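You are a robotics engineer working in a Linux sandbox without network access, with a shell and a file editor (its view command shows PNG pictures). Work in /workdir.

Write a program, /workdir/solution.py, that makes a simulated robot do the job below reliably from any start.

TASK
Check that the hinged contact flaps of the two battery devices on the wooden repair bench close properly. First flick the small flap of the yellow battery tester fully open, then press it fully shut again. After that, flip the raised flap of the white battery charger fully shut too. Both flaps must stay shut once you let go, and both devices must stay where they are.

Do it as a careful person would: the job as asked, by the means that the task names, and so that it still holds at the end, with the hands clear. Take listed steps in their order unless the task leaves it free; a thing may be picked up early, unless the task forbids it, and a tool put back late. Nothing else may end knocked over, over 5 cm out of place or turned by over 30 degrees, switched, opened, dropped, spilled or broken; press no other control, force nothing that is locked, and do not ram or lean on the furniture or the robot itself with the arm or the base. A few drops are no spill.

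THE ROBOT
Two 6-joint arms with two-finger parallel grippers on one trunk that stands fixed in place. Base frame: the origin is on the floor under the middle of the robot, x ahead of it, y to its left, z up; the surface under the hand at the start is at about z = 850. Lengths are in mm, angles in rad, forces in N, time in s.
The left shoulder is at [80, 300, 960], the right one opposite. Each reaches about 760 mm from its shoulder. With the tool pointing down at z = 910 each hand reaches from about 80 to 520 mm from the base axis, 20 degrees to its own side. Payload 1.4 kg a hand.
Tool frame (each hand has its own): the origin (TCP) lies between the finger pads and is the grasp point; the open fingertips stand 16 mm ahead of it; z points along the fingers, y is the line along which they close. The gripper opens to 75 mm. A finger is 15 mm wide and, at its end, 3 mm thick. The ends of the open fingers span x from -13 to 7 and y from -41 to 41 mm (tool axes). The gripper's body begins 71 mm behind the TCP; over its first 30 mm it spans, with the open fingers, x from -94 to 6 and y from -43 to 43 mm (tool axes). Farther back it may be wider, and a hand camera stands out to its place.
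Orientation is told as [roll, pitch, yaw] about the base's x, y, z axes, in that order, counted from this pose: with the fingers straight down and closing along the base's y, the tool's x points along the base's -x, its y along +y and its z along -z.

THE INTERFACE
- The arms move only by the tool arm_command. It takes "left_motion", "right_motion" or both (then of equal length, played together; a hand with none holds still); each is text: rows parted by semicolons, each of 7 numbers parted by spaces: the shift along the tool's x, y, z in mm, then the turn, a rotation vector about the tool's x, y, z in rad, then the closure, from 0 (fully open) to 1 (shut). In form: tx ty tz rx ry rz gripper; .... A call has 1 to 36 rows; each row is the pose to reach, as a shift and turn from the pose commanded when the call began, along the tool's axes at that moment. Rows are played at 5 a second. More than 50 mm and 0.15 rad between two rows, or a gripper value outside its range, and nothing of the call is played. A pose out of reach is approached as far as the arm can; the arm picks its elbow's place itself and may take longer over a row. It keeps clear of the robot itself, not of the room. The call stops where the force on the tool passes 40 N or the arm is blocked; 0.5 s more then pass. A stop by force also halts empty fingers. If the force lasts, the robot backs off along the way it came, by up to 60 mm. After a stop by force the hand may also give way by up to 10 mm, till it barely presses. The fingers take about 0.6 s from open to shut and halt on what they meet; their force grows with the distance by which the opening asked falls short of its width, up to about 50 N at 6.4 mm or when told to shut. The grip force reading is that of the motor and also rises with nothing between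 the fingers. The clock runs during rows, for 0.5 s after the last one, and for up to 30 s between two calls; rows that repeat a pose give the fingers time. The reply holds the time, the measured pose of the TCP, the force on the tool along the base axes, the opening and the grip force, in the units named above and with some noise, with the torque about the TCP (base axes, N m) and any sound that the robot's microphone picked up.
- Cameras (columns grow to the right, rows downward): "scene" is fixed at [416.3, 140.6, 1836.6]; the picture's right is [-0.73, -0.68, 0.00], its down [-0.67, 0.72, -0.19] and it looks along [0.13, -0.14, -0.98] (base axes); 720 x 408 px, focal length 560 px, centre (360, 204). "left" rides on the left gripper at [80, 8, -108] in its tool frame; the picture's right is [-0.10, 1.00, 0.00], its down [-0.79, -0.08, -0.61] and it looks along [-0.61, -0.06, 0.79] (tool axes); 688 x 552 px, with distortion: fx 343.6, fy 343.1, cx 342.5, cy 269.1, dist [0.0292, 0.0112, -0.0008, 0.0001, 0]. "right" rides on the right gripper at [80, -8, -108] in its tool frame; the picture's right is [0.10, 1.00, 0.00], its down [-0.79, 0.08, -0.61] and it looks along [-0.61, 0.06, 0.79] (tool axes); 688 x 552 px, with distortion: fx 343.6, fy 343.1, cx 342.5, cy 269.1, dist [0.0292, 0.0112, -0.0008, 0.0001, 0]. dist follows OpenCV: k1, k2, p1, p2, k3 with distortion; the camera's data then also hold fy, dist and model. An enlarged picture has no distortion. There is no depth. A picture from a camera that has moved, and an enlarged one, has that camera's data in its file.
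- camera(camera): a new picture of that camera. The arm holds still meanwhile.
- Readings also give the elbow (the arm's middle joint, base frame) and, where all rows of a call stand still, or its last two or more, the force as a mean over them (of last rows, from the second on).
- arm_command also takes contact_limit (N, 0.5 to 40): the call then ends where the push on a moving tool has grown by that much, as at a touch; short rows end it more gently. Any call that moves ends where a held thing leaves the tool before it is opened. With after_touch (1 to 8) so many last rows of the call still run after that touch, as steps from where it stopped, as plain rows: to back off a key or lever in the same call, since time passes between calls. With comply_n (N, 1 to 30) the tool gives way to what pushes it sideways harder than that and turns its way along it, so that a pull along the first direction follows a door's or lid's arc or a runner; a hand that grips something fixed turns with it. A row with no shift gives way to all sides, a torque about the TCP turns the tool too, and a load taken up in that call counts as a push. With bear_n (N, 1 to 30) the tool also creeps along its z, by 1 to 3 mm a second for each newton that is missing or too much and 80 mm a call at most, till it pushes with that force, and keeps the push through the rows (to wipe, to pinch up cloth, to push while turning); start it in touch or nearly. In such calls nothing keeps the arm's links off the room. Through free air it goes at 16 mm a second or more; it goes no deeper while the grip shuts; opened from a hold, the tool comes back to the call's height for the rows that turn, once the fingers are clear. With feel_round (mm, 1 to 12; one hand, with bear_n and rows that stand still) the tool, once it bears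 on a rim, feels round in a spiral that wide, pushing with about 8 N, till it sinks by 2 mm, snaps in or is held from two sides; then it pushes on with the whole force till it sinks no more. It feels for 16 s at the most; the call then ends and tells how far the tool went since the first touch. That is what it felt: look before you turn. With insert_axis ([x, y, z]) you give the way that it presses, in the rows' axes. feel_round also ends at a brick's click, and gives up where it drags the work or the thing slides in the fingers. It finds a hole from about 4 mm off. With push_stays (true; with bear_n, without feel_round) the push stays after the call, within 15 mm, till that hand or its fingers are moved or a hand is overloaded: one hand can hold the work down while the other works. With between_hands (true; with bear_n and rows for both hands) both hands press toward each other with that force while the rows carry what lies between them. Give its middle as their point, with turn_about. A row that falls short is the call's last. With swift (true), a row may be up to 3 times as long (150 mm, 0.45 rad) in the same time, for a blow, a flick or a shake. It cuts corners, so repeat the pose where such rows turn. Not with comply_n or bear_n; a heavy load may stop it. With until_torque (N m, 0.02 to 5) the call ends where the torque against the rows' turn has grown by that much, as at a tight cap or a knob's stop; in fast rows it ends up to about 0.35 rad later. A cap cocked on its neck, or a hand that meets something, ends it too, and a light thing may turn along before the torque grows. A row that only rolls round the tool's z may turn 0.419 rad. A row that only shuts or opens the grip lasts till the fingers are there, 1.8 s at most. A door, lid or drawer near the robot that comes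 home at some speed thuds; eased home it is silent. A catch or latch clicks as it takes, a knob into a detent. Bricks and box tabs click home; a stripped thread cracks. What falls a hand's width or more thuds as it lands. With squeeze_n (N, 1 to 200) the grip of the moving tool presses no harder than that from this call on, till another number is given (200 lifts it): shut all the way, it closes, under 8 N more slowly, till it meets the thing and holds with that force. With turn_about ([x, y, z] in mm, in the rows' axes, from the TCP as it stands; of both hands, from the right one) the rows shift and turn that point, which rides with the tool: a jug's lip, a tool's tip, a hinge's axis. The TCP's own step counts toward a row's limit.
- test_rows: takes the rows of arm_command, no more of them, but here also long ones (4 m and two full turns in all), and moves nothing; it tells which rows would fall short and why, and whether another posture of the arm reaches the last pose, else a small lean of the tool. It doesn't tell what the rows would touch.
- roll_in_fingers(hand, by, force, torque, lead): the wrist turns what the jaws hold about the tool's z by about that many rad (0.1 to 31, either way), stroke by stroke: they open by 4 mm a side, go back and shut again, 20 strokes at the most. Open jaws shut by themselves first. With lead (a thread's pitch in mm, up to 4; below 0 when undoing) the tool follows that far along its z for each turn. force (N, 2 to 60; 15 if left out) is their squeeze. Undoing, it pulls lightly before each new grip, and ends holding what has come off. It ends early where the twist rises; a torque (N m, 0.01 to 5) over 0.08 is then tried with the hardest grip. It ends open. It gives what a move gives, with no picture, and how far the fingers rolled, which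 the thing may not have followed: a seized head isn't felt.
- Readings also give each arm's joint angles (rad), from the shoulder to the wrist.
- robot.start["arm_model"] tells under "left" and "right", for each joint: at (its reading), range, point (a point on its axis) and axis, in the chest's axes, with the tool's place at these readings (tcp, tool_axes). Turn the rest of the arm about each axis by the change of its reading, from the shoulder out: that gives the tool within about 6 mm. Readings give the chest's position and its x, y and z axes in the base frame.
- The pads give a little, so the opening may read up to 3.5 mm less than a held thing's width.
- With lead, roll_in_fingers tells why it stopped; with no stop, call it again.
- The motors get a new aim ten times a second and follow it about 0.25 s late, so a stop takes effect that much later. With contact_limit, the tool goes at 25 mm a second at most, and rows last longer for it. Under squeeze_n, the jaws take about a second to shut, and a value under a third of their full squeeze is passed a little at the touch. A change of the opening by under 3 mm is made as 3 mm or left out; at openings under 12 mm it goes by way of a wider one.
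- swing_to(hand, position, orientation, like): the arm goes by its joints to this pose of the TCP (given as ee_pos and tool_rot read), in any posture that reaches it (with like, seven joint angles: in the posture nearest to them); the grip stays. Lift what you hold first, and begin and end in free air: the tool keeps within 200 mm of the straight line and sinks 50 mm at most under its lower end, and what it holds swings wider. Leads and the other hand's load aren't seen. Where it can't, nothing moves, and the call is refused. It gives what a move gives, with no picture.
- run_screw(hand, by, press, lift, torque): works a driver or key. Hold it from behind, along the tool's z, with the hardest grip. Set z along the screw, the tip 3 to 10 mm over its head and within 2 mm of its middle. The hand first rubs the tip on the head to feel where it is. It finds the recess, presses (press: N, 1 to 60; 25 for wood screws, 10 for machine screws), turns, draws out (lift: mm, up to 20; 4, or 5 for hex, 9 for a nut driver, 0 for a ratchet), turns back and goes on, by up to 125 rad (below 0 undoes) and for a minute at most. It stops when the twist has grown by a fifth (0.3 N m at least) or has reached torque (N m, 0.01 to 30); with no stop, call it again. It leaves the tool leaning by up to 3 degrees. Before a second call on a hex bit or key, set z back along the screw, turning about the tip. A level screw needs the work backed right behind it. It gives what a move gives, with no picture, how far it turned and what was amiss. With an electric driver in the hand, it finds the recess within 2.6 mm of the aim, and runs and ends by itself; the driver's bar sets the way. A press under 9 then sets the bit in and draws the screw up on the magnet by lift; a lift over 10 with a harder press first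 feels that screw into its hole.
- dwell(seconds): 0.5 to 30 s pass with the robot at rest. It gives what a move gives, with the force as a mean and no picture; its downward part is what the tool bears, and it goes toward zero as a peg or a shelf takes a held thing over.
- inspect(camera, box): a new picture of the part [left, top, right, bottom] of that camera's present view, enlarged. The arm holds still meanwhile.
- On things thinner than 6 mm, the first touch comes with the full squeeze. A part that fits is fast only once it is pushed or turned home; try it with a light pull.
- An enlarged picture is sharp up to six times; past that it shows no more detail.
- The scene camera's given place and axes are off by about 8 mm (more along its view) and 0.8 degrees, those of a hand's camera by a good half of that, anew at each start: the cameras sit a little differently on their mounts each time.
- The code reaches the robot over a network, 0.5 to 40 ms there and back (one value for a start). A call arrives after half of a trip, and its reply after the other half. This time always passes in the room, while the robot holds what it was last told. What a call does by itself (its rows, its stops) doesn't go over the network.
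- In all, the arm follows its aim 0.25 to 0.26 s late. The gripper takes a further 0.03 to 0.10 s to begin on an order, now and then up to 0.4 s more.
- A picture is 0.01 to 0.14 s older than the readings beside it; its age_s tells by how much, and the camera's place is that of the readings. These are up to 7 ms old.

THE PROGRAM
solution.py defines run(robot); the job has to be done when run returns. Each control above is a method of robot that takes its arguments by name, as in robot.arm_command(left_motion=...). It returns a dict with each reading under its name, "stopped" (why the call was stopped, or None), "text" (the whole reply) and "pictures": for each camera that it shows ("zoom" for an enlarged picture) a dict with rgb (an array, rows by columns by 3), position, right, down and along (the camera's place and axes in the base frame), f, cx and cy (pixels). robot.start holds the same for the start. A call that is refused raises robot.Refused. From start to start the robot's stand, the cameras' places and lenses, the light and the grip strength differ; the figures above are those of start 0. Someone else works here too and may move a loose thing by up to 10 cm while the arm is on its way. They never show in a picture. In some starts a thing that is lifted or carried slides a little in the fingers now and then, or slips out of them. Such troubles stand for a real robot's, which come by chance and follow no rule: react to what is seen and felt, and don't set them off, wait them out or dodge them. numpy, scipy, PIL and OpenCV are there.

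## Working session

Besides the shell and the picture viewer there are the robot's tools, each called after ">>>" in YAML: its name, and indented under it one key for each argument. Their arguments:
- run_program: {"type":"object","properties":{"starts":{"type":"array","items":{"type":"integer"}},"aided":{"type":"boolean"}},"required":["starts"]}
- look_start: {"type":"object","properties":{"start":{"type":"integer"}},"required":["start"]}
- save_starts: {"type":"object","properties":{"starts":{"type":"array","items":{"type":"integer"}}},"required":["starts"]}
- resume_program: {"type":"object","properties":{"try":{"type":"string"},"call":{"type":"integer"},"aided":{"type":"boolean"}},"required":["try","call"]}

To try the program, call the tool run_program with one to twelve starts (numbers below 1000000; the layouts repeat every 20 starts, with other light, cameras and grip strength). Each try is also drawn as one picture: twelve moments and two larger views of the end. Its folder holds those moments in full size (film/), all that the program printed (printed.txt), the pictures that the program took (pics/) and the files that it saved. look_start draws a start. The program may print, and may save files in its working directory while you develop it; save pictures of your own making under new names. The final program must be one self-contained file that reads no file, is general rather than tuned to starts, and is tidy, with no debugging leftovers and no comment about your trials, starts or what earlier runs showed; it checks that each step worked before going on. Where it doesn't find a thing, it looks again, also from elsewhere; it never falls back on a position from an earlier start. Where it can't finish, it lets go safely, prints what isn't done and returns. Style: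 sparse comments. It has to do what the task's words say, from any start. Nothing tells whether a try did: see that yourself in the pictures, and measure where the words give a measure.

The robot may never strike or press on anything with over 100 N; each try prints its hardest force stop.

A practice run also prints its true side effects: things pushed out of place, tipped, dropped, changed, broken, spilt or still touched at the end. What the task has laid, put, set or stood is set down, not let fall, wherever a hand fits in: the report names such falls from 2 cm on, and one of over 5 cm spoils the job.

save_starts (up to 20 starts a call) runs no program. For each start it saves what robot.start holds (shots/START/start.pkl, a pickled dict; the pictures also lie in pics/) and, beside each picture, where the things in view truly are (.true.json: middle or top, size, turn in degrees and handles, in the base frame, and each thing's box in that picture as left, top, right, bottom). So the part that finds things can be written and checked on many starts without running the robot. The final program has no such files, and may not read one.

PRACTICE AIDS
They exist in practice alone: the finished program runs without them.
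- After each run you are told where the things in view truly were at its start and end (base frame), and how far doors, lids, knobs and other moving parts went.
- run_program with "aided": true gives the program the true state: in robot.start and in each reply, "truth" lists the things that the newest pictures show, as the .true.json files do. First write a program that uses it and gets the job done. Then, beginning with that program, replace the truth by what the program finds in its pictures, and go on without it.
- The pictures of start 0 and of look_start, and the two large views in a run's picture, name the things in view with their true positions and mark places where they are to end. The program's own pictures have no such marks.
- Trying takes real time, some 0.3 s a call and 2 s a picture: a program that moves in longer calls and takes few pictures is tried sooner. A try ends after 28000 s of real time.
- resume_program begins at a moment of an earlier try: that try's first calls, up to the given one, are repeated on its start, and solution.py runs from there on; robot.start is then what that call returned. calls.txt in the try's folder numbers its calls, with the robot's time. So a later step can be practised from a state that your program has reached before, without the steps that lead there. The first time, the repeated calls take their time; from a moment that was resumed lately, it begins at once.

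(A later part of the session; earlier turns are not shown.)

View /tmp/m0.png

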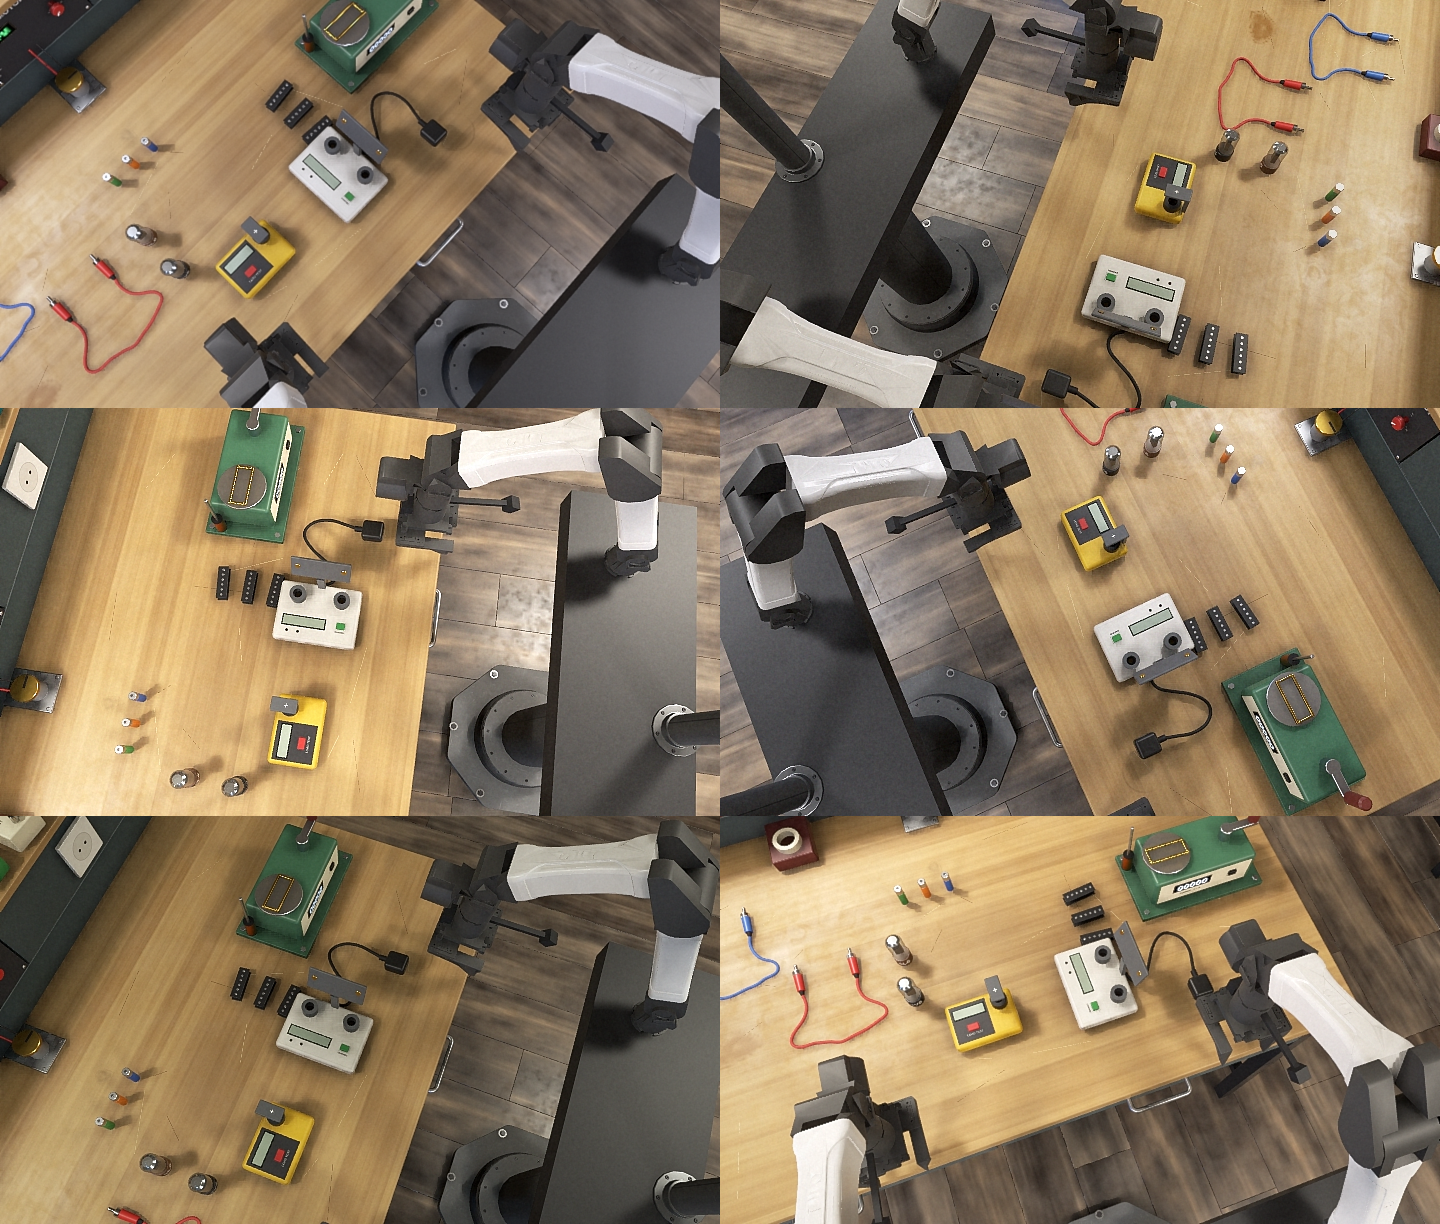

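View /tmp/m1.png

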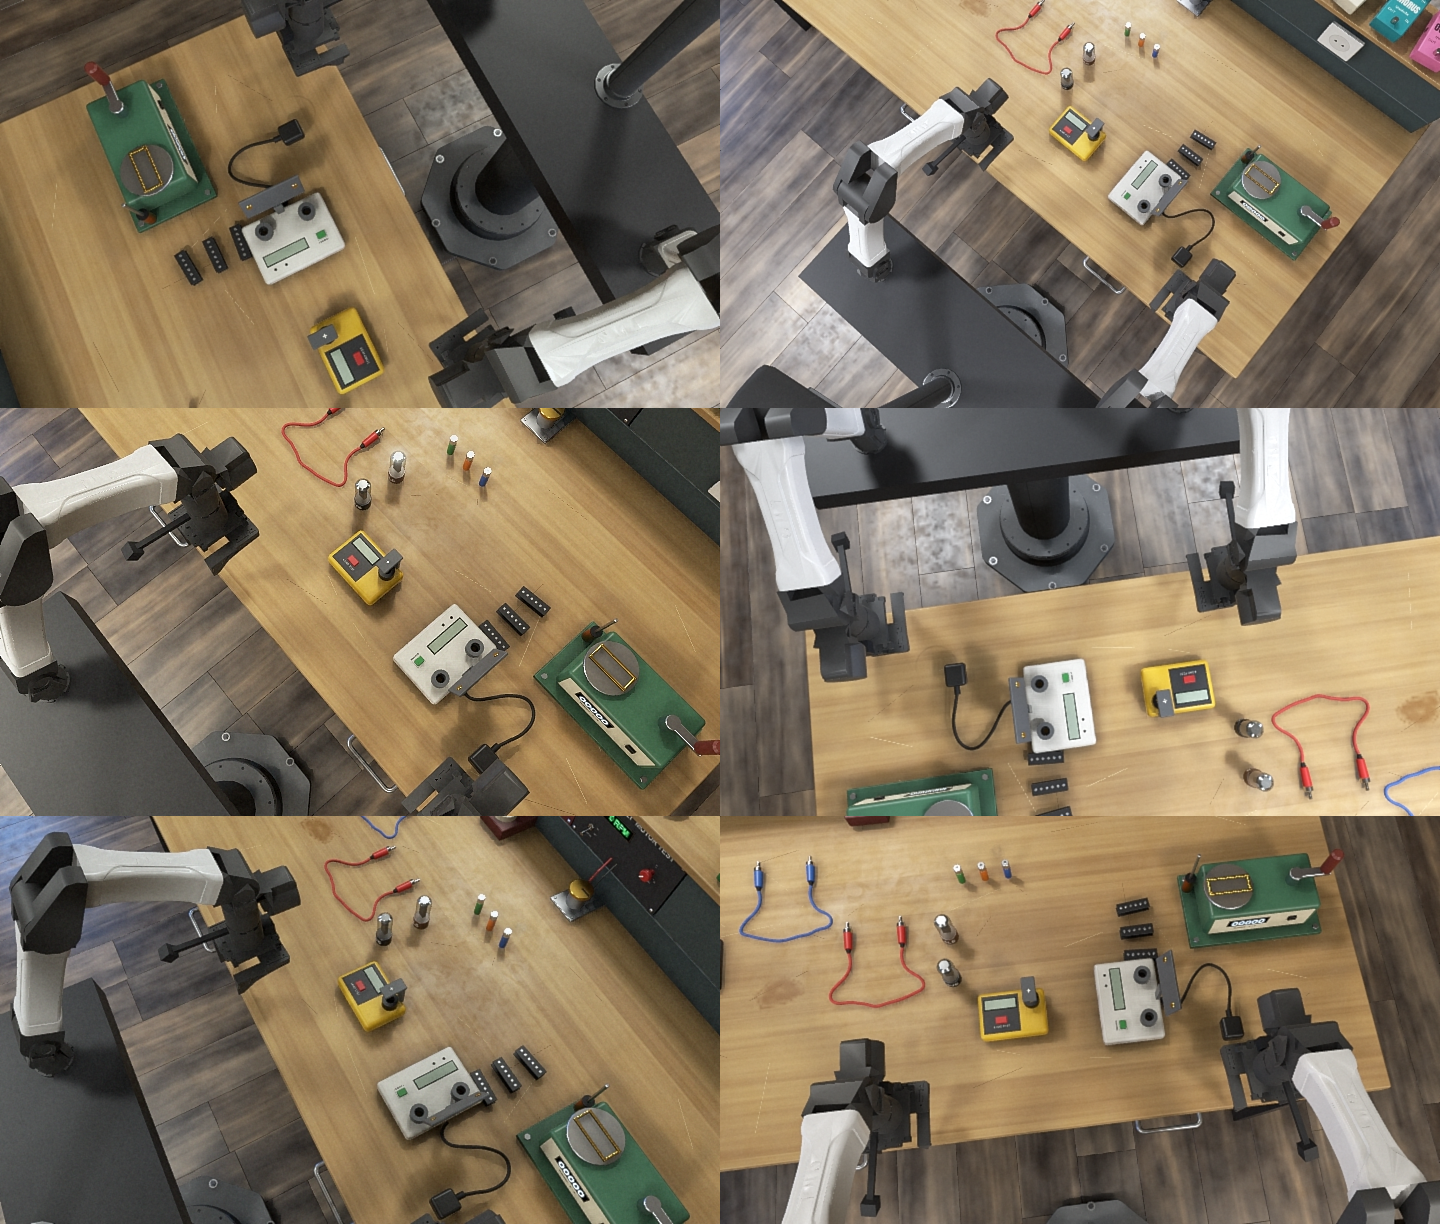

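View /tmp/m2.png

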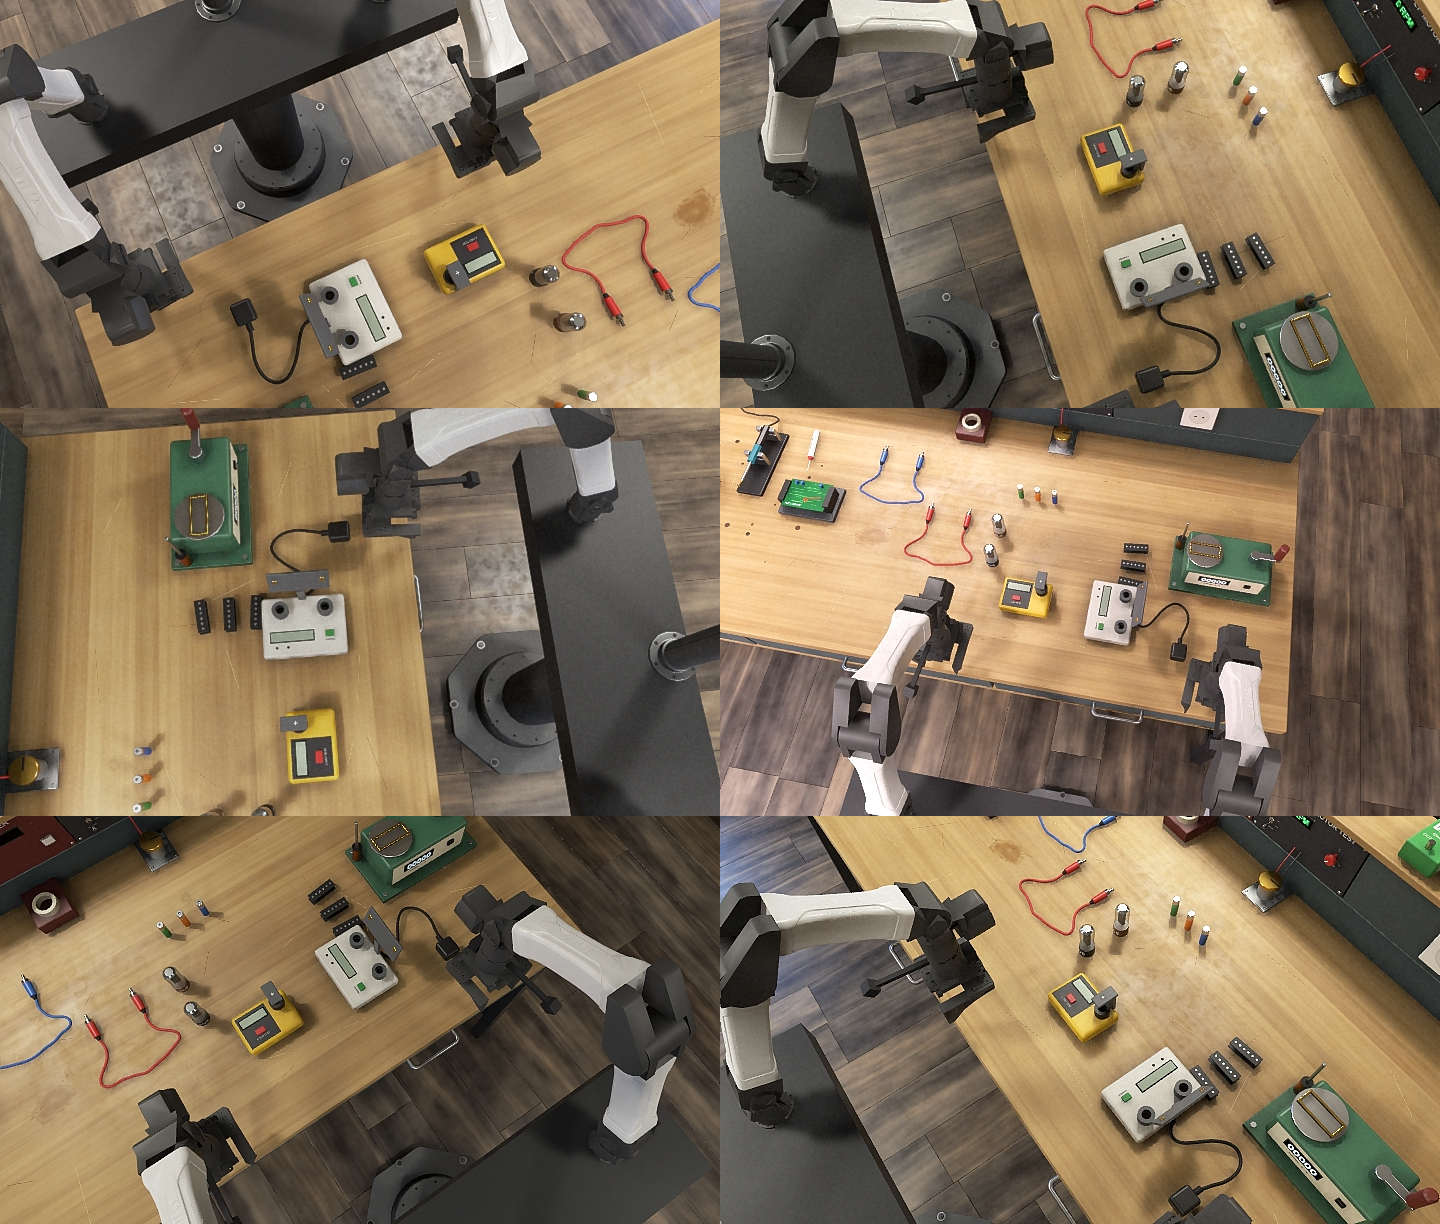

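```bash
cd /workdir; cat > lib0.py <<'E'
import numpy as np, pickle, json
from scipy.spatial.transform import Rotation as Rot
from PIL import Image
R0=np.diag([-1.,1,-1])
def rpy2R(r): return Rot.from_euler('xyz',r).as_matrix()@R0
def R2rpy(R): return Rot.from_matrix(R@R0.T).as_euler('xyz')
class Arm:
    def __init__(s,robot,side):
        s.r=robot;s.side=side;s.last=robot.start
        s.p,s.R=s.meas();s.g=0.
    def meas(s):
        return np.array(s.last[s.side+'_ee_pos']),rpy2R(s.last[s.side+'_tool_rot'])
    def rows(s,poses):
        out=[]
        for p,R,g in poses:
            d=s.R.T@(p-s.p);w=Rot.from_matrix(s.R.T@R).as_rotvec()
            out.append(' '.join('%.4f'%v for v in [*d,*w,g]))
        return ';'.join(out)
    def play(s,poses,**k):
        s.last=s.r.arm_command(**{s.side+'_motion':s.rows(poses)},**k)
        s.p,s.R,s.g=poses[-1]
        if s.last['stopped']: print('STOP',s.last['text']); s.p,s.R=s.meas()
        return s.last
    def line(s,p,R=None,g=None,step=30,**k):
        p=np.array(p,float);R=s.R if R is None else R;g=s.g if g is None else g
        w=Rot.from_matrix(s.R.T@R).as_rotvec()
        n=int(max(1,np.ceil(np.linalg.norm(p-s.p)/step),np.ceil(np.linalg.norm(w)/.12)))
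        return s.play([(s.p+(p-s.p)*i/n,s.R@Rot.from_rotvec(w*i/n).as_matrix(),g) for i in range(1,n+1)],**k)
E
cat lib0.py > solution.py; cat >> solution.py <<'E'
def run(robot):
    a=robot.inspect(camera='scene',box=[196,205,316,305]); print(a['text'], a['pictures'].keys())
    print({k:v for k,v in a['pictures']['zoom'].items() if k!='rgb'},a['pictures']['zoom']['rgb'].shape)
    robot.inspect(camera='scene',box=[280,105,400,225])
    L=Arm(robot,'left')
    r=L.line(L.p+[0,0,120]); print(r['text'],r['pictures'].keys())
    for p,rpy in [([560,164,1010],[0,0,0]),([590,164,970],[0,-.5,0]),([540,164,940],[0,-.8,0]),([600,120,1000],[0,-.3,-.8])]:
        r=L.line(p,rpy2R(rpy)); print(p,rpy,r['text'],r['pictures'].keys())
        r=robot.camera(camera='left')
    r=robot.camera(camera='scene')
    L.line([450,300,1050],rpy2R([0,0,0]))
    A=Arm(robot,'right')
    A.line(A.p+[0,0,150])
    for p,rpy in [([560,-60,1040],[0,0,0]),([540,-60,960],[0,-.7,0]),([590,-130,1000],[0,-.4,.9])]:
        r=A.line(p,rpy2R(rpy)); print(p,rpy,r['text'],r['pictures'].keys())
        r=robot.camera(camera='right')
E
```

```text
(no output)
```

>>> run_program:
  starts: [0]
  aided: true

```text
start 0: the program ran to its end; ended at 16 s after 20 calls; force stops 0; side effects: none; picture: runs/002_start0/film.png
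truly, at the start (base frame, mm): battery tester contact flap middle [632.0, 164.0, 930.0], turned to -3.0 degrees (shut 0.0, open 115.0); charger contact flap middle [609.0, -71.0, 946.0], turned to 115.0 degrees (shut 0.0, open 115.0); battery charger plug middle [532.0, -180.0, 871.0], turned 89.0 degrees; battery tester test button middle [598.0, 220.0, 878.0], slid to -0.0 (shut 0.0, open 3.0); battery tester middle [611.0, 200.0, 889.0], turned -90.0 degrees; battery charger cord middle [619.0, -148.0, 862.0]; amplifier valve middle [695.0, 305.0, 893.0], turned -90.0 degrees; hand tools drawer middle [537.0, -68.0, 731.0], slid to 0.0 (shut 0.0, open 300.0); pickup winder reset button middle [718.0, -320.0, 904.0], slid to -0.0 (shut 0.0, open 3.0); red test lead middle [699.0, 445.0, 853.0]; charger charge button middle [565.0, 8.0, 875.0], slid to -0.0 (shut 0.0, open 3.0); components drawer middle [537.0, 575.0, 731.0], slid to 0.0 (shut 0.0, open 300.0); battery charger middle [610.0, -10.0, 888.0], turned 180.0 degrees; amplifier valve middle [780.0, 305.0, 893.0], turned -90.0 degrees; winder faceplate middle [775.0, -205.0, 941.0], turned to 0.0 degrees (shut 0.0, open 360.0); pickup bobbin middle [696.0, -45.0, 858.0], turned -94.0 degrees
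truly, at the end (base frame, mm): battery tester contact flap middle [632.0, 164.0, 930.0], turned to -3.0 degrees (shut 0.0, open 115.0); charger contact flap middle [609.0, -71.0, 946.0], turned to 115.0 degrees (shut 0.0, open 115.0); battery charger plug middle [532.0, -180.0, 871.0], turned 89.0 degrees; pickup winder reset button middle [718.0, -320.0, 904.0], slid to -0.0 (shut 0.0, open 3.0); battery charger cord middle [619.0, -148.0, 862.0]; winder crank middle [775.0, -349.0, 969.0], turned to 0.0 degrees (shut 0.0, open 360.0); battery tester test button middle [598.0, 220.0, 878.0], slid to -0.0 (shut 0.0, open 3.0); winder faceplate middle [775.0, -205.0, 941.0], turned to 0.0 degrees (shut 0.0, open 360.0); hand tools drawer middle [537.0, -68.0, 731.0], slid to 0.0 (shut 0.0, open 300.0); battery tester middle [611.0, 200.0, 889.0], turned -90.0 degrees; charger charge button middle [565.0, 8.0, 875.0], slid to -0.0 (shut 0.0, open 3.0); battery charger middle [610.0, -10.0, 888.0], turned 180.0 degrees; components drawer middle [537.0, 575.0, 731.0], slid to 0.0 (shut 0.0, open 300.0); amplifier valve middle [695.0, 305.0, 893.0], turned -90.0 degrees; red test lead middle [699.0, 445.0, 853.0]; pickup bobbin middle [696.0, -45.0, 858.0], turned -94.0 degrees
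truly, parts that move: battery tester contact flap turns from 0 (shut) to 115 (open) degrees: -3 at the start, -3 to -3 on the way, -3 at the end; charger contact flap turns from 0 (shut) to 115 (open) degrees: 115 at the start, 115 to 115 on the way, 115 at the end; battery tester test button slides from 0 (shut) to 3 (open) mm: -0 at the start, -0 to -0 on the way, -0 at the end; hand tools drawer slides from 0 (shut) to 300 (open) mm: 0 at the start, 0 to 0 on the way, 0 at the end; pickup winder reset button slides from 0 (shut) to 3 (open) mm: -0 at the start, -0 to -0 on the way, -0 at the end; charger charge button slides from 0 (shut) to 3 (open) mm: -0 at the start, -0 to -0 on the way, -0 at the end; components drawer slides from 0 (shut) to 300 (open) mm: 0 at the start, 0 to 0 on the way, 0 at the end; winder faceplate turns from 0 (shut) to 360 (open) degrees: 0 at the start, 0 to 0 on the way, 0 at the end
st_force: [3.3, -0.2, 1.5]
left_wrist_torque: [-0.02, -0.04, -0.04]
left_gripper_width: 74.9
left_grasp_force: 0.1
left_joint angles: [-0.354, 0.173, 0.0, 1.408, 1.525, 1.548, -0.435]
left_elbow: [121.1, 323.1, 1219.8]
right_ee_pos: [400.2, -293.7, 1010.0]
right_tool_rot: [-0.007, -0.014, 0.011]
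right_wrist_force: [-5.1, -1.0, -3.6]
right_wrist_torque: [0.02, -0.03, 0.03]
right_gripper_width: 74.9
right_grasp_force: 0.0
right_joint angles: [0.021, 0.447, 0.0, 1.154, 1.527, 1.578, 0.009]
right_elbow: [194.1, -297.0, 1198.0]
right hand out of reach, approached as far as the arm can: row 1 (row 1: joint 4 at its end (1 is at the shoulder); short by 20.0 mm and 0.0 rad)
right joints allow a turn about the tool's z of: [2.094, -2.094]
chest position: [0.1, 0.1, 960.0]
chest axes: [[1.0, 0.0, 0.0], [0.0, 1.0, 0.0], [0.0, 0.0, 1.0]] dict_keys([])
[540, -60, 960] [0, -0.7, 0] t: 13.9
left_ee_pos: [317.0, 410.8, 1035.8]
left_tool_rot: [-0.005, -0.042, -0.082]
left_wrist_force: [3.6, 0.9, 1.1]
left_wrist_torque: [-0.03, -0.05, -0.02]
left_gripper_width: 74.9
left_grasp_force: 0.1
left_joint angles: [-0.354, 0.173, 0.0, 1.408, 1.525, 1.548, -0.435]
left_elbow: [121.1, 323.1, 1219.8]
right_ee_pos: [383.7, -293.5, 929.5]
right_tool_rot: [-0.009, -0.709, 0.009]
right_wrist_force: [2.7, 0.8, 2.3]
right_wrist_torque: [0.03, 0.1, 0.0]
right_gripper_width: 74.9
right_grasp_force: 0.0
right_joint angles: [0.028, -0.227, 0.0, 2.347, 0.314, 1.592, 0.014]
right_elbow: [21.0, -300.9, 1217.1]
right joints allow a turn about the tool's z of: [2.094, -2.094]
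chest position: [0.1, 0.1, 960.0]
chest axes: [[1.0, 0.0, 0.0], [0.0, 1.0, 0.0], [0.0, 0.0, 1.0]] dict_keys([])
[590, -130, 1000] [0, -0.4, 0.9] t: 16.1
left_ee_pos: [316.9, 410.9, 1035.8]
left_tool_rot: [-0.005, -0.042, -0.08]
left_wrist_force: [2.5, 1.8, 1.0]
left_wrist_torque: [-0.02, -0.03, -0.04]
left_gripper_width: 74.9
left_grasp_force: 0.1
left_joint angles: [-0.354, 0.173, 0.0, 1.408, 1.525, 1.548, -0.435]
left_elbow: [121.1, 323.1, 1219.8]
right_ee_pos: [431.9, -362.3, 970.9]
right_tool_rot: [-0.017, -0.399, 0.911]
right_wrist_force: [-6.8, 3.6, -3.8]
right_wrist_torque: [-0.06, -0.05, -0.07]
right_gripper_width: 74.9
right_grasp_force: 0.1
right_joint angles: [-0.22, 0.297, 0.0, 1.508, 1.143, 1.22, -1.094]
right_elbow: [155.1, -321.0, 1212.0]
right joints allow a turn about the tool's z of: [3.316, -0.873]
chest position: [0.1, 0.1, 960.0]
chest axes: [[1.0, 0.0, 0.0], [0.0, 1.0, 0.0], [0.0, 0.0, 1.0]] dict_keys([])
```

```bash
cd /workdir; ls runs/002_start0 runs/002_start0/pics; cat runs/002_start0/calls.txt | cut -c1-200; grep -E "^\[|left_ee_pos|left_tool_rot|reach|^\{" runs/002_start0/printed.txt | cut -c1-400 | head -40
```

```text
runs/002_start0:
calls.txt
film
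film.png
pics
printed.txt
solution.py

runs/002_start0/pics:
000_left.json
000_left.png
000_right.json
000_right.png
000_scene.json
000_scene.png
001_zoom.json
001_zoom.png
002_zoom.json
002_zoom.png
005_left.json
005_left.png
007_left.json
007_left.png
009_left.json
009_left.png
012_left.json
012_left.png
013_scene.json
013_scene.png
017_right.json
017_right.png
020_right.json
020_right.png
022_right.json
022_right.png
1 0.1 s inspect
2 0.1 s inspect
3 1.5 s arm_command
4 2.2 s arm_command
5 2.2 s camera
6 3.8 s arm_command
7 3.9 s camera
8 5.0 s arm_command
9 5.0 s camera
10 7.3 s arm_command
11 7.3 s camera
12 7.4 s camera
13 9.5 s arm_command
14 11.3 s arm_command
15 12.0 s arm_command
16 12.0 s camera
17 13.9 s arm_command
18 13.9 s camera
19 16.1 s arm_command
20 16.1 s camera
{'position': array([ 416.3,  140.6, 1836.6]), 'right': array([-0.7304, -0.683 ,  0.    ]), 'down': array([-0.67  ,  0.7166, -0.194 ]), 'along': array([ 0.1325, -0.1417, -0.981 ]), 'f': 2286.8, 'cx': 784.3, 'cy': -4.1, 'age_s': 0.115} (408, 720, 3)
left_ee_pos: [397.6, 299.4, 1004.4]
left_tool_rot: [0.008, -0.005, -0.009]
[560, 164, 1010] [0, 0, 0] t: 2.2
left_ee_pos: [410.8, 290.5, 1005.5]
left_tool_rot: [0.007, -0.018, -0.007]
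left hand out of reach, approached as far as the arm can: row 1 (row 1: joint 4 at its end (1 is at the shoulder); short by 10.0 mm and 0.0 rad)
[590, 164, 970] [0, -0.5, 0] t: 3.8
left_ee_pos: [441.6, 288.7, 963.1]
left_tool_rot: [0.0, -0.503, -0.007]
[540, 164, 940] [0, -0.8, 0] t: 5.0
left_ee_pos: [392.7, 290.2, 934.3]
left_tool_rot: [0.002, -0.808, -0.008]
[600, 120, 1000] [0, -0.3, -0.8] t: 7.3
left_ee_pos: [449.0, 246.3, 995.8]
left_tool_rot: [0.023, -0.307, -0.806]
[560, -60, 1040] [0, 0, 0] t: 12.0
left_ee_pos: [317.1, 410.8, 1035.8]
left_tool_rot: [-0.005, -0.042, -0.082]
right hand out of reach, approached as far as the arm can: row 1 (row 1: joint 4 at its end (1 is at the shoulder); short by 20.0 mm and 0.0 rad)
[540, -60, 960] [0, -0.7, 0] t: 13.9
left_ee_pos: [317.0, 410.8, 1035.8]
left_tool_rot: [-0.005, -0.042, -0.082]
[590, -130, 1000] [0, -0.4, 0.9] t: 16.1
left_ee_pos: [316.9, 410.9, 1035.8]
left_tool_rot: [-0.005, -0.042, -0.08]
```

View /workdir/runs/002_start0/film.png

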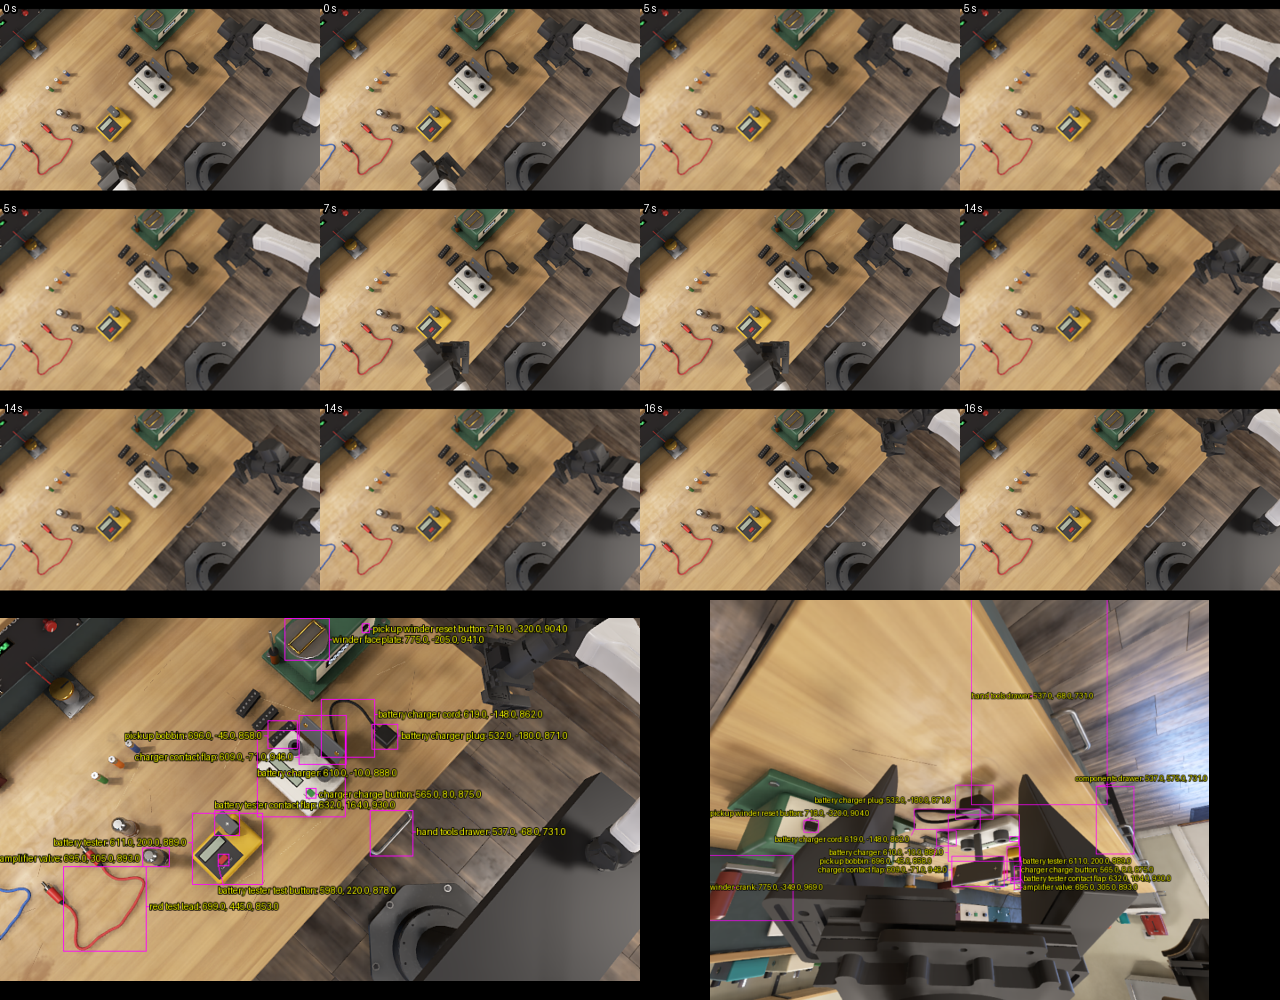

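```bash
cd /workdir; python3 -c "
from PIL import Image
a=[Image.open('runs/002_start0/pics/00%d_zoom.png'%i).crop((150,0,570,408)).resize((840,816),Image.LANCZOS) for i in (1,2)]
W=Image.new('RGB',(1680,816));W.paste(a[0],(0,0));W.paste(a[1],(840,0));W.save('/tmp/a.png')"
```

```text
(no output)
```

View /tmp/a.png

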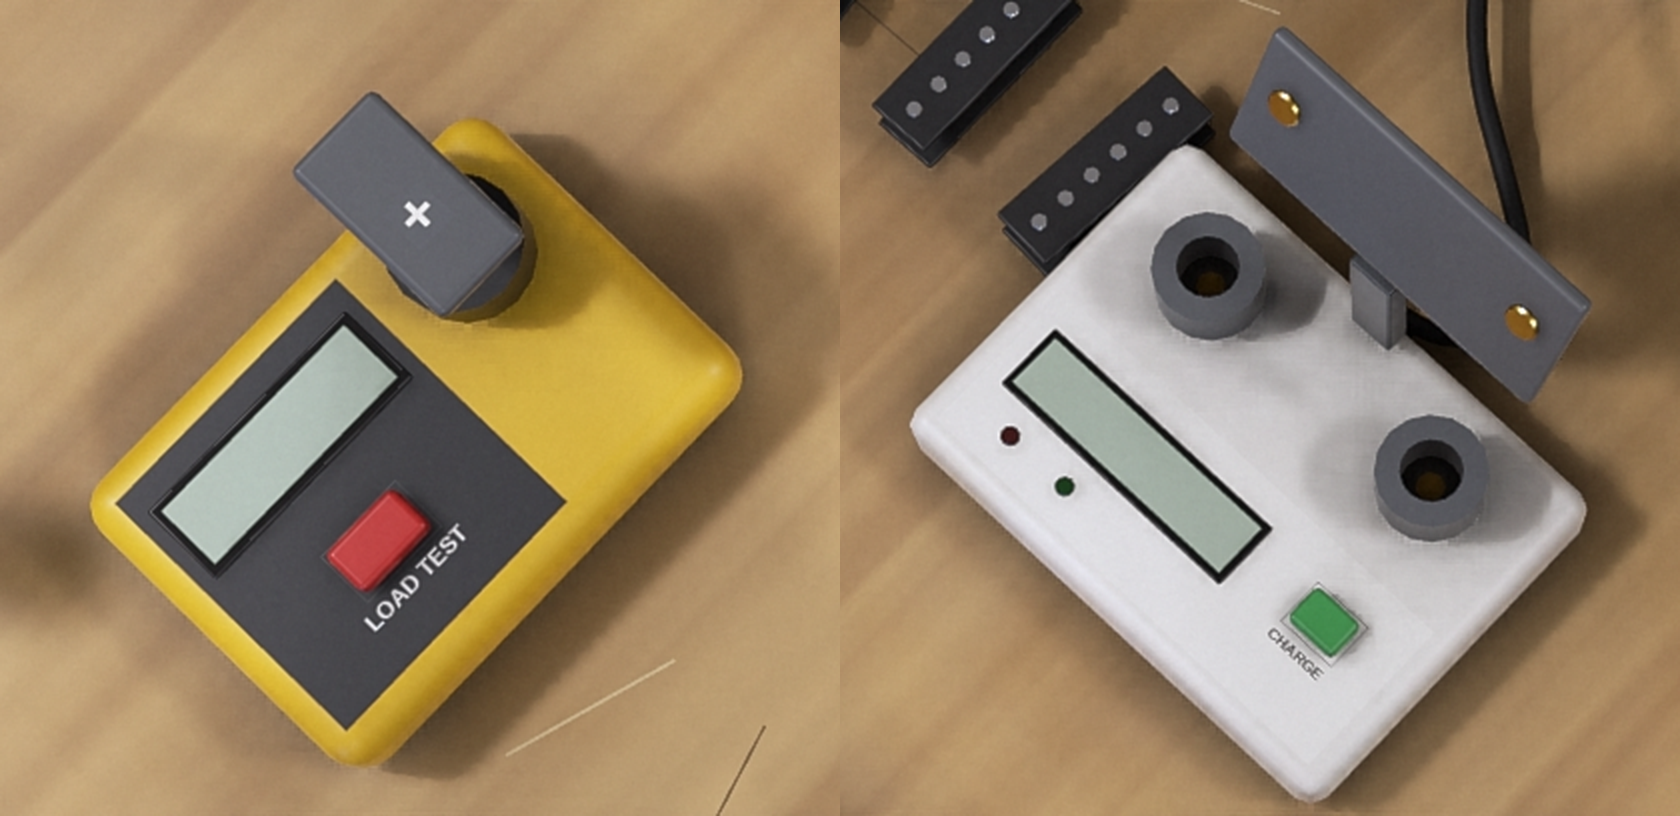

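```bash
cd /workdir; cat >> lib0.py <<'E'
class Kin:
    def __init__(s,start,side):
        m=start['arm_model'][side]
        s.at=np.array(m['at']);s.rng=np.array(m['range']);s.pt=np.array(m['point']);s.ax=np.array(m['axis'])
        s.tcp=np.array(m['tcp']);s.T=np.array(m['tool_axes']).T
        s.c=np.array(start['chest position']);s.idx=[i for i in range(7) if s.rng[i,1]>s.rng[i,0]]
    def fk(s,q):
        R=np.eye(3);t=np.zeros(3);P=[];A=[]
        for i in s.idx:
            P.append(R@s.pt[i]+t);A.append(R@s.ax[i])
            Q=Rot.from_rotvec(s.ax[i]/np.linalg.norm(s.ax[i])*(q[i]-s.at[i])).as_matrix()
            t=t+R@(s.pt[i]-Q@s.pt[i]);R=R@Q
        return R@s.tcp+t+s.c,R@s.T,np.array(P)+s.c,np.array(A)
    def ik(s,p,R,q=None):
        q=(s.at if q is None else np.array(q)).copy()
        for it in range(60):
            a,B,P,A=s.fk(q)
            e=np.r_[p-a,200*Rot.from_matrix(R@B.T).as_rotvec()]
            if np.linalg.norm(e)<.05: break
            J=np.r_[np.cross(A,a-P).T,200*A.T]
            d=np.linalg.solve(J.T@J+25*np.eye(6),J.T@e);d*=min(1,.3/abs(d).max())
            q[s.idx]+=d;q=np.clip(q,s.rng[:,0],s.rng[:,1])
        m=np.minimum(q-s.rng[:,0],s.rng[:,1]-q)[s.idx].min()
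        return q,np.linalg.norm(e),m
E
cat > reach.py <<'E'
from lib0 import *
d=pickle.load(open('shots/0/start.pkl','rb'))
K=Kin(d,'left')
print(K.fk([-0.354, 0.173, 0.0, 1.408, 1.525, 1.548, -0.435])[0])
np.set_printoptions(precision=2,suppress=True)
for p in ([500,164,1000],[560,164,1050],[610,164,930],[660,164,980],[690,64,970],[610,-20,930],[610,-190,970]):
    for pitch in (0,-.3,-.6,-.9,-1.2,-1.5):
        print(p,pitch,*K.ik(np.array(p),rpy2R([0,pitch,0])))
E
python3 reach.py
```

```text
[ 317.37176636  410.9189475  1035.571928  ]
[500, 164, 1000] 0 [0.27 0.92 0.   0.43 1.43 1.57 0.28] 98.53994162603996 0.10818550092775525
[500, 164, 1000] -0.3 [0.3  0.73 0.   0.74 1.39 1.66 0.29] 0.003535370700131018 0.14611610232430983
[500, 164, 1000] -0.6 [0.34 0.36 0.   1.38 0.83 1.76 0.29] 0.01629594816662327 0.7078175523477446
[500, 164, 1000] -0.9 [0.38 0.14 0.   1.81 0.33 1.87 0.25] 0.005613359752700906 1.2087511177022627
[500, 164, 1000] -1.2 [ 0.42  0.03  0.    2.16 -0.22  1.97  0.16] 0.00021391278426740533 0.8930740747347796
[500, 164, 1000] -1.5 [ 0.46  0.08  0.    2.43 -0.86  2.03  0.03] 0.0007412518879813038 0.6284176046741208
[560, 164, 1050] 0 [0.24 0.89 0.   0.43 1.4  1.57 0.25] 96.89734732563848 0.1362595698718423
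[560, 164, 1050] -0.3 [0.27 0.85 0.   0.43 1.4  1.65 0.26] 43.93307151482406 0.13864447927114787
[560, 164, 1050] -0.6 [0.3  0.76 0.   0.54 1.26 1.74 0.25] 0.005795337222770702 0.2769200731893231
[560, 164, 1050] -0.9 [0.33 0.36 0.   1.34 0.57 1.83 0.21] 0.0003306408742339029 0.9666074613677667
[560, 164, 1050] -1.2 [ 0.36  0.18  0.    1.79 -0.01  1.91  0.14] 0.006334211912517861 1.200801735498274
[560, 164, 1050] -1.5 [ 0.38  0.16  0.    2.1  -0.61  1.95  0.03] 0.004151118740427751 0.9240665444185984
[610, 164, 930] 0 [0.22 1.12 0.   0.43 1.39 1.57 0.23] 77.17201516649325 0.14594775813547844
[610, 164, 930] -0.3 [0.25 1.09 0.   0.43 1.31 1.64 0.23] 39.87233824238999 0.2232373275774857
[610, 164, 930] -0.6 [0.27 0.85 0.   0.88 0.83 1.72 0.22] 0.020443963409452266 0.7095820442183011
[610, 164, 930] -0.9 [0.3  0.59 0.   1.48 0.19 1.8  0.19] 0.04312902428714226 1.3057872473559613
[610, 164, 930] -1.2 [ 0.32  0.51  0.    1.85 -0.4   1.87  0.12] 0.030329910940874838 1.1376613081932387
[610, 164, 930] -1.5 [ 0.34  0.59  0.    2.06 -1.    1.91  0.02] 0.03771725061459966 0.5324494913839295
[660, 164, 980] 0 [0.2  1.07 0.   0.43 1.39 1.57 0.21] 128.43217127105365 0.14841196480460472
[660, 164, 980] -0.3 [0.22 1.04 0.   0.43 1.33 1.64 0.21] 97.51163172345298 0.20725643887943357
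[660, 164, 980] -0.6 [0.25 1.02 0.   0.43 1.08 1.71 0.2 ] 34.57574774225999 0.3912099999999999
[660, 164, 980] -0.9 [0.27 0.78 0.   0.96 0.52 1.78 0.17] 0.019668650927329227 0.9207202774004086
[660, 164, 980] -1.2 [ 0.29  0.6   0.    1.49 -0.13  1.84  0.11] 0.0002462434714730054 1.2688215025306344
[660, 164, 980] -1.5 [ 0.3   0.61  0.    1.77 -0.73  1.87  0.02] 0.00015815966788897392 0.8034920225321721
[690, 64, 970] 0 [0.33 1.11 0.   0.43 1.38 1.58 0.33] 179.30909915193948 0.15156229566450174
[690, 64, 970] -0.3 [0.36 1.09 0.   0.43 1.27 1.67 0.34] 142.8692996551244 0.26376524071832863
[690, 64, 970] -0.6 [0.39 1.08 0.   0.43 1.02 1.79 0.32] 80.84214344728609 0.39120999999999984
[690, 64, 970] -0.9 [0.42 1.11 0.   0.43 0.74 1.9  0.27] 20.68527823731764 0.39120999999999984
[690, 64, 970] -1.2 [0.45 0.89 0.   1.02 0.07 1.99 0.17] 0.00047992988093680287 0.9822789156322069
[690, 64, 970] -1.5 [ 0.47  0.85  0.    1.37 -0.58  2.04  0.04] 0.049830606799995666 0.9580434602715026
[610, -20, 930] 0 [0.49 1.15 0.   0.43 1.38 1.58 0.49] 136.6614416894619 0.1512174001933595
[610, -20, 930] -0.3 [0.53 1.13 0.   0.43 1.27 1.72 0.51] 100.51769415135928 0.2654997509638144
[610, -20, 930] -0.6 [0.58 1.08 0.   0.52 0.93 1.88 0.47] 35.66933100487677 0.489565975319314
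[610, -20, 930] -0.9 [0.62 1.02 0.   0.7  0.62 2.04 0.42] 0.004252658647802554 0.6639349353050595
[610, -20, 930] -1.2 [ 0.66  0.82  0.    1.29 -0.09  2.18  0.28] 0.0015713414302297307 0.926000384153137
[610, -20, 930] -1.5 [ 0.69  0.86  0.    1.55 -0.74  2.26  0.06] 0.0007831938009000851 0.7954320378328925
[610, -190, 970] 0 [0.67 1.13 0.   0.43 1.38 1.59 0.67] 234.4295194676548 0.15332391277178314
[610, -190, 970] -0.3 [0.72 1.09 0.   0.48 1.2  1.76 0.69] 192.79488615601986 0.3363872495714062
[610, -190, 970] -0.6 [0.78 1.31 0.   0.03 1.26 1.96 0.66] 153.0522317649935 0.0
[610, -190, 970] -0.9 [0.83 1.34 0.   0.05 0.98 2.17 0.57] 101.09649130902878 0.01967175094867807
[610, -190, 970] -1.2 [0.87 1.27 0.   0.33 0.47 2.35 0.38] 55.358719405066765 0.3
[610, -190, 970] -1.5 [0.9  1.53 0.   0.03 0.11 2.46 0.08] 19.285797072933352 0.0
```

```bash
cd /workdir; cat lib0.py > solution.py; cat >> solution.py <<'E'
def show(A,tag):
    r=A.last
    print(tag,'cmd',A.p.round(1),'meas',r[A.side+'_ee_pos'],r[A.side+'_tool_rot'],r[A.side+'_wrist_force'],[l for l in r['text'].split('\n') if 'reach' in l])
def run(robot):
    L=Arm(robot,'left')
    L.line(L.p+[0,0,100],rpy2R([0,-.4,0]))
    for p,rpy,g in [([540,170,1010],[0,-.5,0],0),([580,164,970],[0,-.7,0],0),([570,164,935],[0,-.9,0],0),([570,164,935],[0,-.9,0],1),([580,164,1000],[0,-.8,0],0),([590,190,980],[0,-.7,-.9],0),([590,60,990],[0,-.8,-.9],0),([560,0,990],[0,-.8,-.4],0)]:
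        r=L.line(p,rpy2R(rpy),g); show(L,rpy)
        r=robot.camera(camera='left')
        if g: robot.camera(camera='scene')
    L.line([450,300,1000],rpy2R([0,-.5,0]))
    A=Arm(robot,'right')
    A.line(A.p+[0,0,100],rpy2R([0,-.4,0]))
    for p,rpy in [([540,-70,1000],[0,-.6,.3]),([530,-70,945],[0,-.9,0]),([580,-130,990],[0,-.7,.9]),([560,60,990],[0,-.9,.9])]:
        r=A.line(p,rpy2R(rpy)); show(A,rpy)
        r=robot.camera(camera='right')
E
```

```text
(no output)
```

>>> run_program:
  starts: [0]
  aided: true

```text
start 0: the program ran to its end; ended at 26 s after 28 calls; force stops 0; side effects: none; picture: runs/003_start0/film.png
truly, at the start (base frame, mm): battery tester contact flap middle [632.0, 164.0, 930.0], turned to -3.0 degrees (shut 0.0, open 115.0); charger contact flap middle [609.0, -71.0, 946.0], turned to 115.0 degrees (shut 0.0, open 115.0); battery charger plug middle [532.0, -180.0, 871.0], turned 89.0 degrees; battery tester test button middle [598.0, 220.0, 878.0], slid to -0.0 (shut 0.0, open 3.0); battery tester middle [611.0, 200.0, 889.0], turned -90.0 degrees; battery charger cord middle [619.0, -148.0, 862.0]; amplifier valve middle [695.0, 305.0, 893.0], turned -90.0 degrees; hand tools drawer middle [537.0, -68.0, 731.0], slid to 0.0 (shut 0.0, open 300.0); pickup winder reset button middle [718.0, -320.0, 904.0], slid to -0.0 (shut 0.0, open 3.0); red test lead middle [699.0, 445.0, 853.0]; charger charge button middle [565.0, 8.0, 875.0], slid to -0.0 (shut 0.0, open 3.0); components drawer middle [537.0, 575.0, 731.0], slid to 0.0 (shut 0.0, open 300.0); battery charger middle [610.0, -10.0, 888.0], turned 180.0 degrees; amplifier valve middle [780.0, 305.0, 893.0], turned -90.0 degrees; winder faceplate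 middle [775.0, -205.0, 941.0], turned to 0.0 degrees (shut 0.0, open 360.0); pickup bobbin middle [696.0, -45.0, 858.0], turned -94.0 degrees
truly, at the end (base frame, mm): battery tester contact flap middle [632.0, 164.0, 930.0], turned to -3.0 degrees (shut 0.0, open 115.0); charger contact flap middle [609.0, -42.0, 927.0], turned to -3.0 degrees (shut 0.0, open 115.0); charger charge button middle [565.0, 8.0, 875.0], slid to -0.0 (shut 0.0, open 3.0); battery charger middle [610.0, -10.0, 888.0], turned 180.0 degrees; battery tester middle [611.0, 200.0, 889.0], turned -90.0 degrees; battery tester test button middle [598.0, 220.0, 878.0], slid to -0.0 (shut 0.0, open 3.0); pickup bobbin middle [696.0, -45.0, 858.0], turned -94.0 degrees; battery charger cord middle [619.0, -148.0, 862.0]; pickup bobbin middle [745.0, -45.0, 858.0], turned -89.0 degrees; battery charger plug middle [532.0, -180.0, 871.0], turned 89.0 degrees; amplifier valve middle [695.0, 305.0, 893.0], turned -90.0 degrees; hand tools drawer middle [537.0, -68.0, 731.0], slid to 0.0 (shut 0.0, open 300.0); pickup bobbin middle [795.0, -45.0, 858.0], turned -83.0 degrees; red test lead middle [699.0, 445.0, 853.0]; winder faceplate middle [775.0, -205.0, 941.0], turned to 0.0 degrees (shut 0.0, open 360.0); winding wire spool middle [820.0, -153.0, 882.0], turned 90.0 degrees
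truly, parts that move: battery tester contact flap turns from 0 (shut) to 115 (open) degrees: -3 at the start, -3 to -3 on the way, -3 at the end; charger contact flap turns from 0 (shut) to 115 (open) degrees: 115 at the start, -3 to 115 on the way, -3 at the end; battery tester test button slides from 0 (shut) to 3 (open) mm: -0 at the start, -0 to -0 on the way, -0 at the end; hand tools drawer slides from 0 (shut) to 300 (open) mm: 0 at the start, 0 to 0 on the way, 0 at the end; pickup winder reset button slides from 0 (shut) to 3 (open) mm: -0 at the start, -0 to -0 on the way, -0 at the end; charger charge button slides from 0 (shut) to 3 (open) mm: -0 at the start, -0 to -0 on the way, -0 at the end; components drawer slides from 0 (shut) to 300 (open) mm: 0 at the start, 0 to 0 on the way, 0 at the end; winder faceplate turns from 0 (shut) to 360 (open) degrees: 0 at the start, 0 to 0 on the way, 0 at the end
[0, -0.5, 0] cmd [ 540.  170. 1010.] meas [539.3, 170.7, 1013.3] [-0.012, -0.504, 0.0] [-10.9, 3.3, -5.1] []
[0, -0.7, 0] cmd [580. 164. 970.] meas [579.6, 163.5, 963.7] [-0.003, -0.684, 0.004] [9.7, -3.1, 2.2] []
[0, -0.9, 0] cmd [570. 164. 935.] meas [571.5, 163.5, 928.5] [-0.007, -0.887, 0.003] [7.7, -2.3, 0.4] []
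[0, -0.9, 0] cmd [570. 164. 935.] meas [569.6, 164.2, 928.4] [-0.004, -0.887, 0.002] [2.5, -0.6, -1.1] []
[0, -0.8, 0] cmd [ 580.  164. 1000.] meas [578.8, 162.1, 1003.9] [0.0, -0.815, -0.005] [-11.2, 2.9, -4.2] []
[0, -0.7, -0.9] cmd [590. 190. 980.] meas [589.4, 189.6, 984.2] [0.01, -0.703, -0.904] [2.1, -1.0, 1.5] []
[0, -0.8, -0.9] cmd [590.  60. 990.] meas [587.0, 61.8, 993.3] [-0.005, -0.798, -0.904] [-12.5, 4.5, -4.7] []
[0, -0.8, -0.4] cmd [560.   0. 990.] meas [559.7, 1.4, 987.6] [0.002, -0.796, -0.407] [-7.0, 5.0, -3.7] []
[0, -0.6, 0.3] cmd [ 540.  -70. 1000.] meas [539.3, -71.9, 1005.3] [0.007, -0.611, 0.299] [2.1, 0.6, 0.6] []
[0, -0.9, 0] cmd [530. -70. 945.] meas [530.0, -70.7, 938.9] [-0.014, -0.88, 0.016] [6.5, 3.7, 0.1] []
[0, -0.7, 0.9] cmd [ 580. -130.  990.] meas [578.9, -128.6, 994.3] [-0.007, -0.709, 0.904] [-11.4, -1.6, -4.9] []
[0, -0.9, 0.9] cmd [560.  60. 990.] meas [560.1, 56.5, 993.3] [-0.004, -0.902, 0.906] [5.3, 4.0, 2.4] []
```

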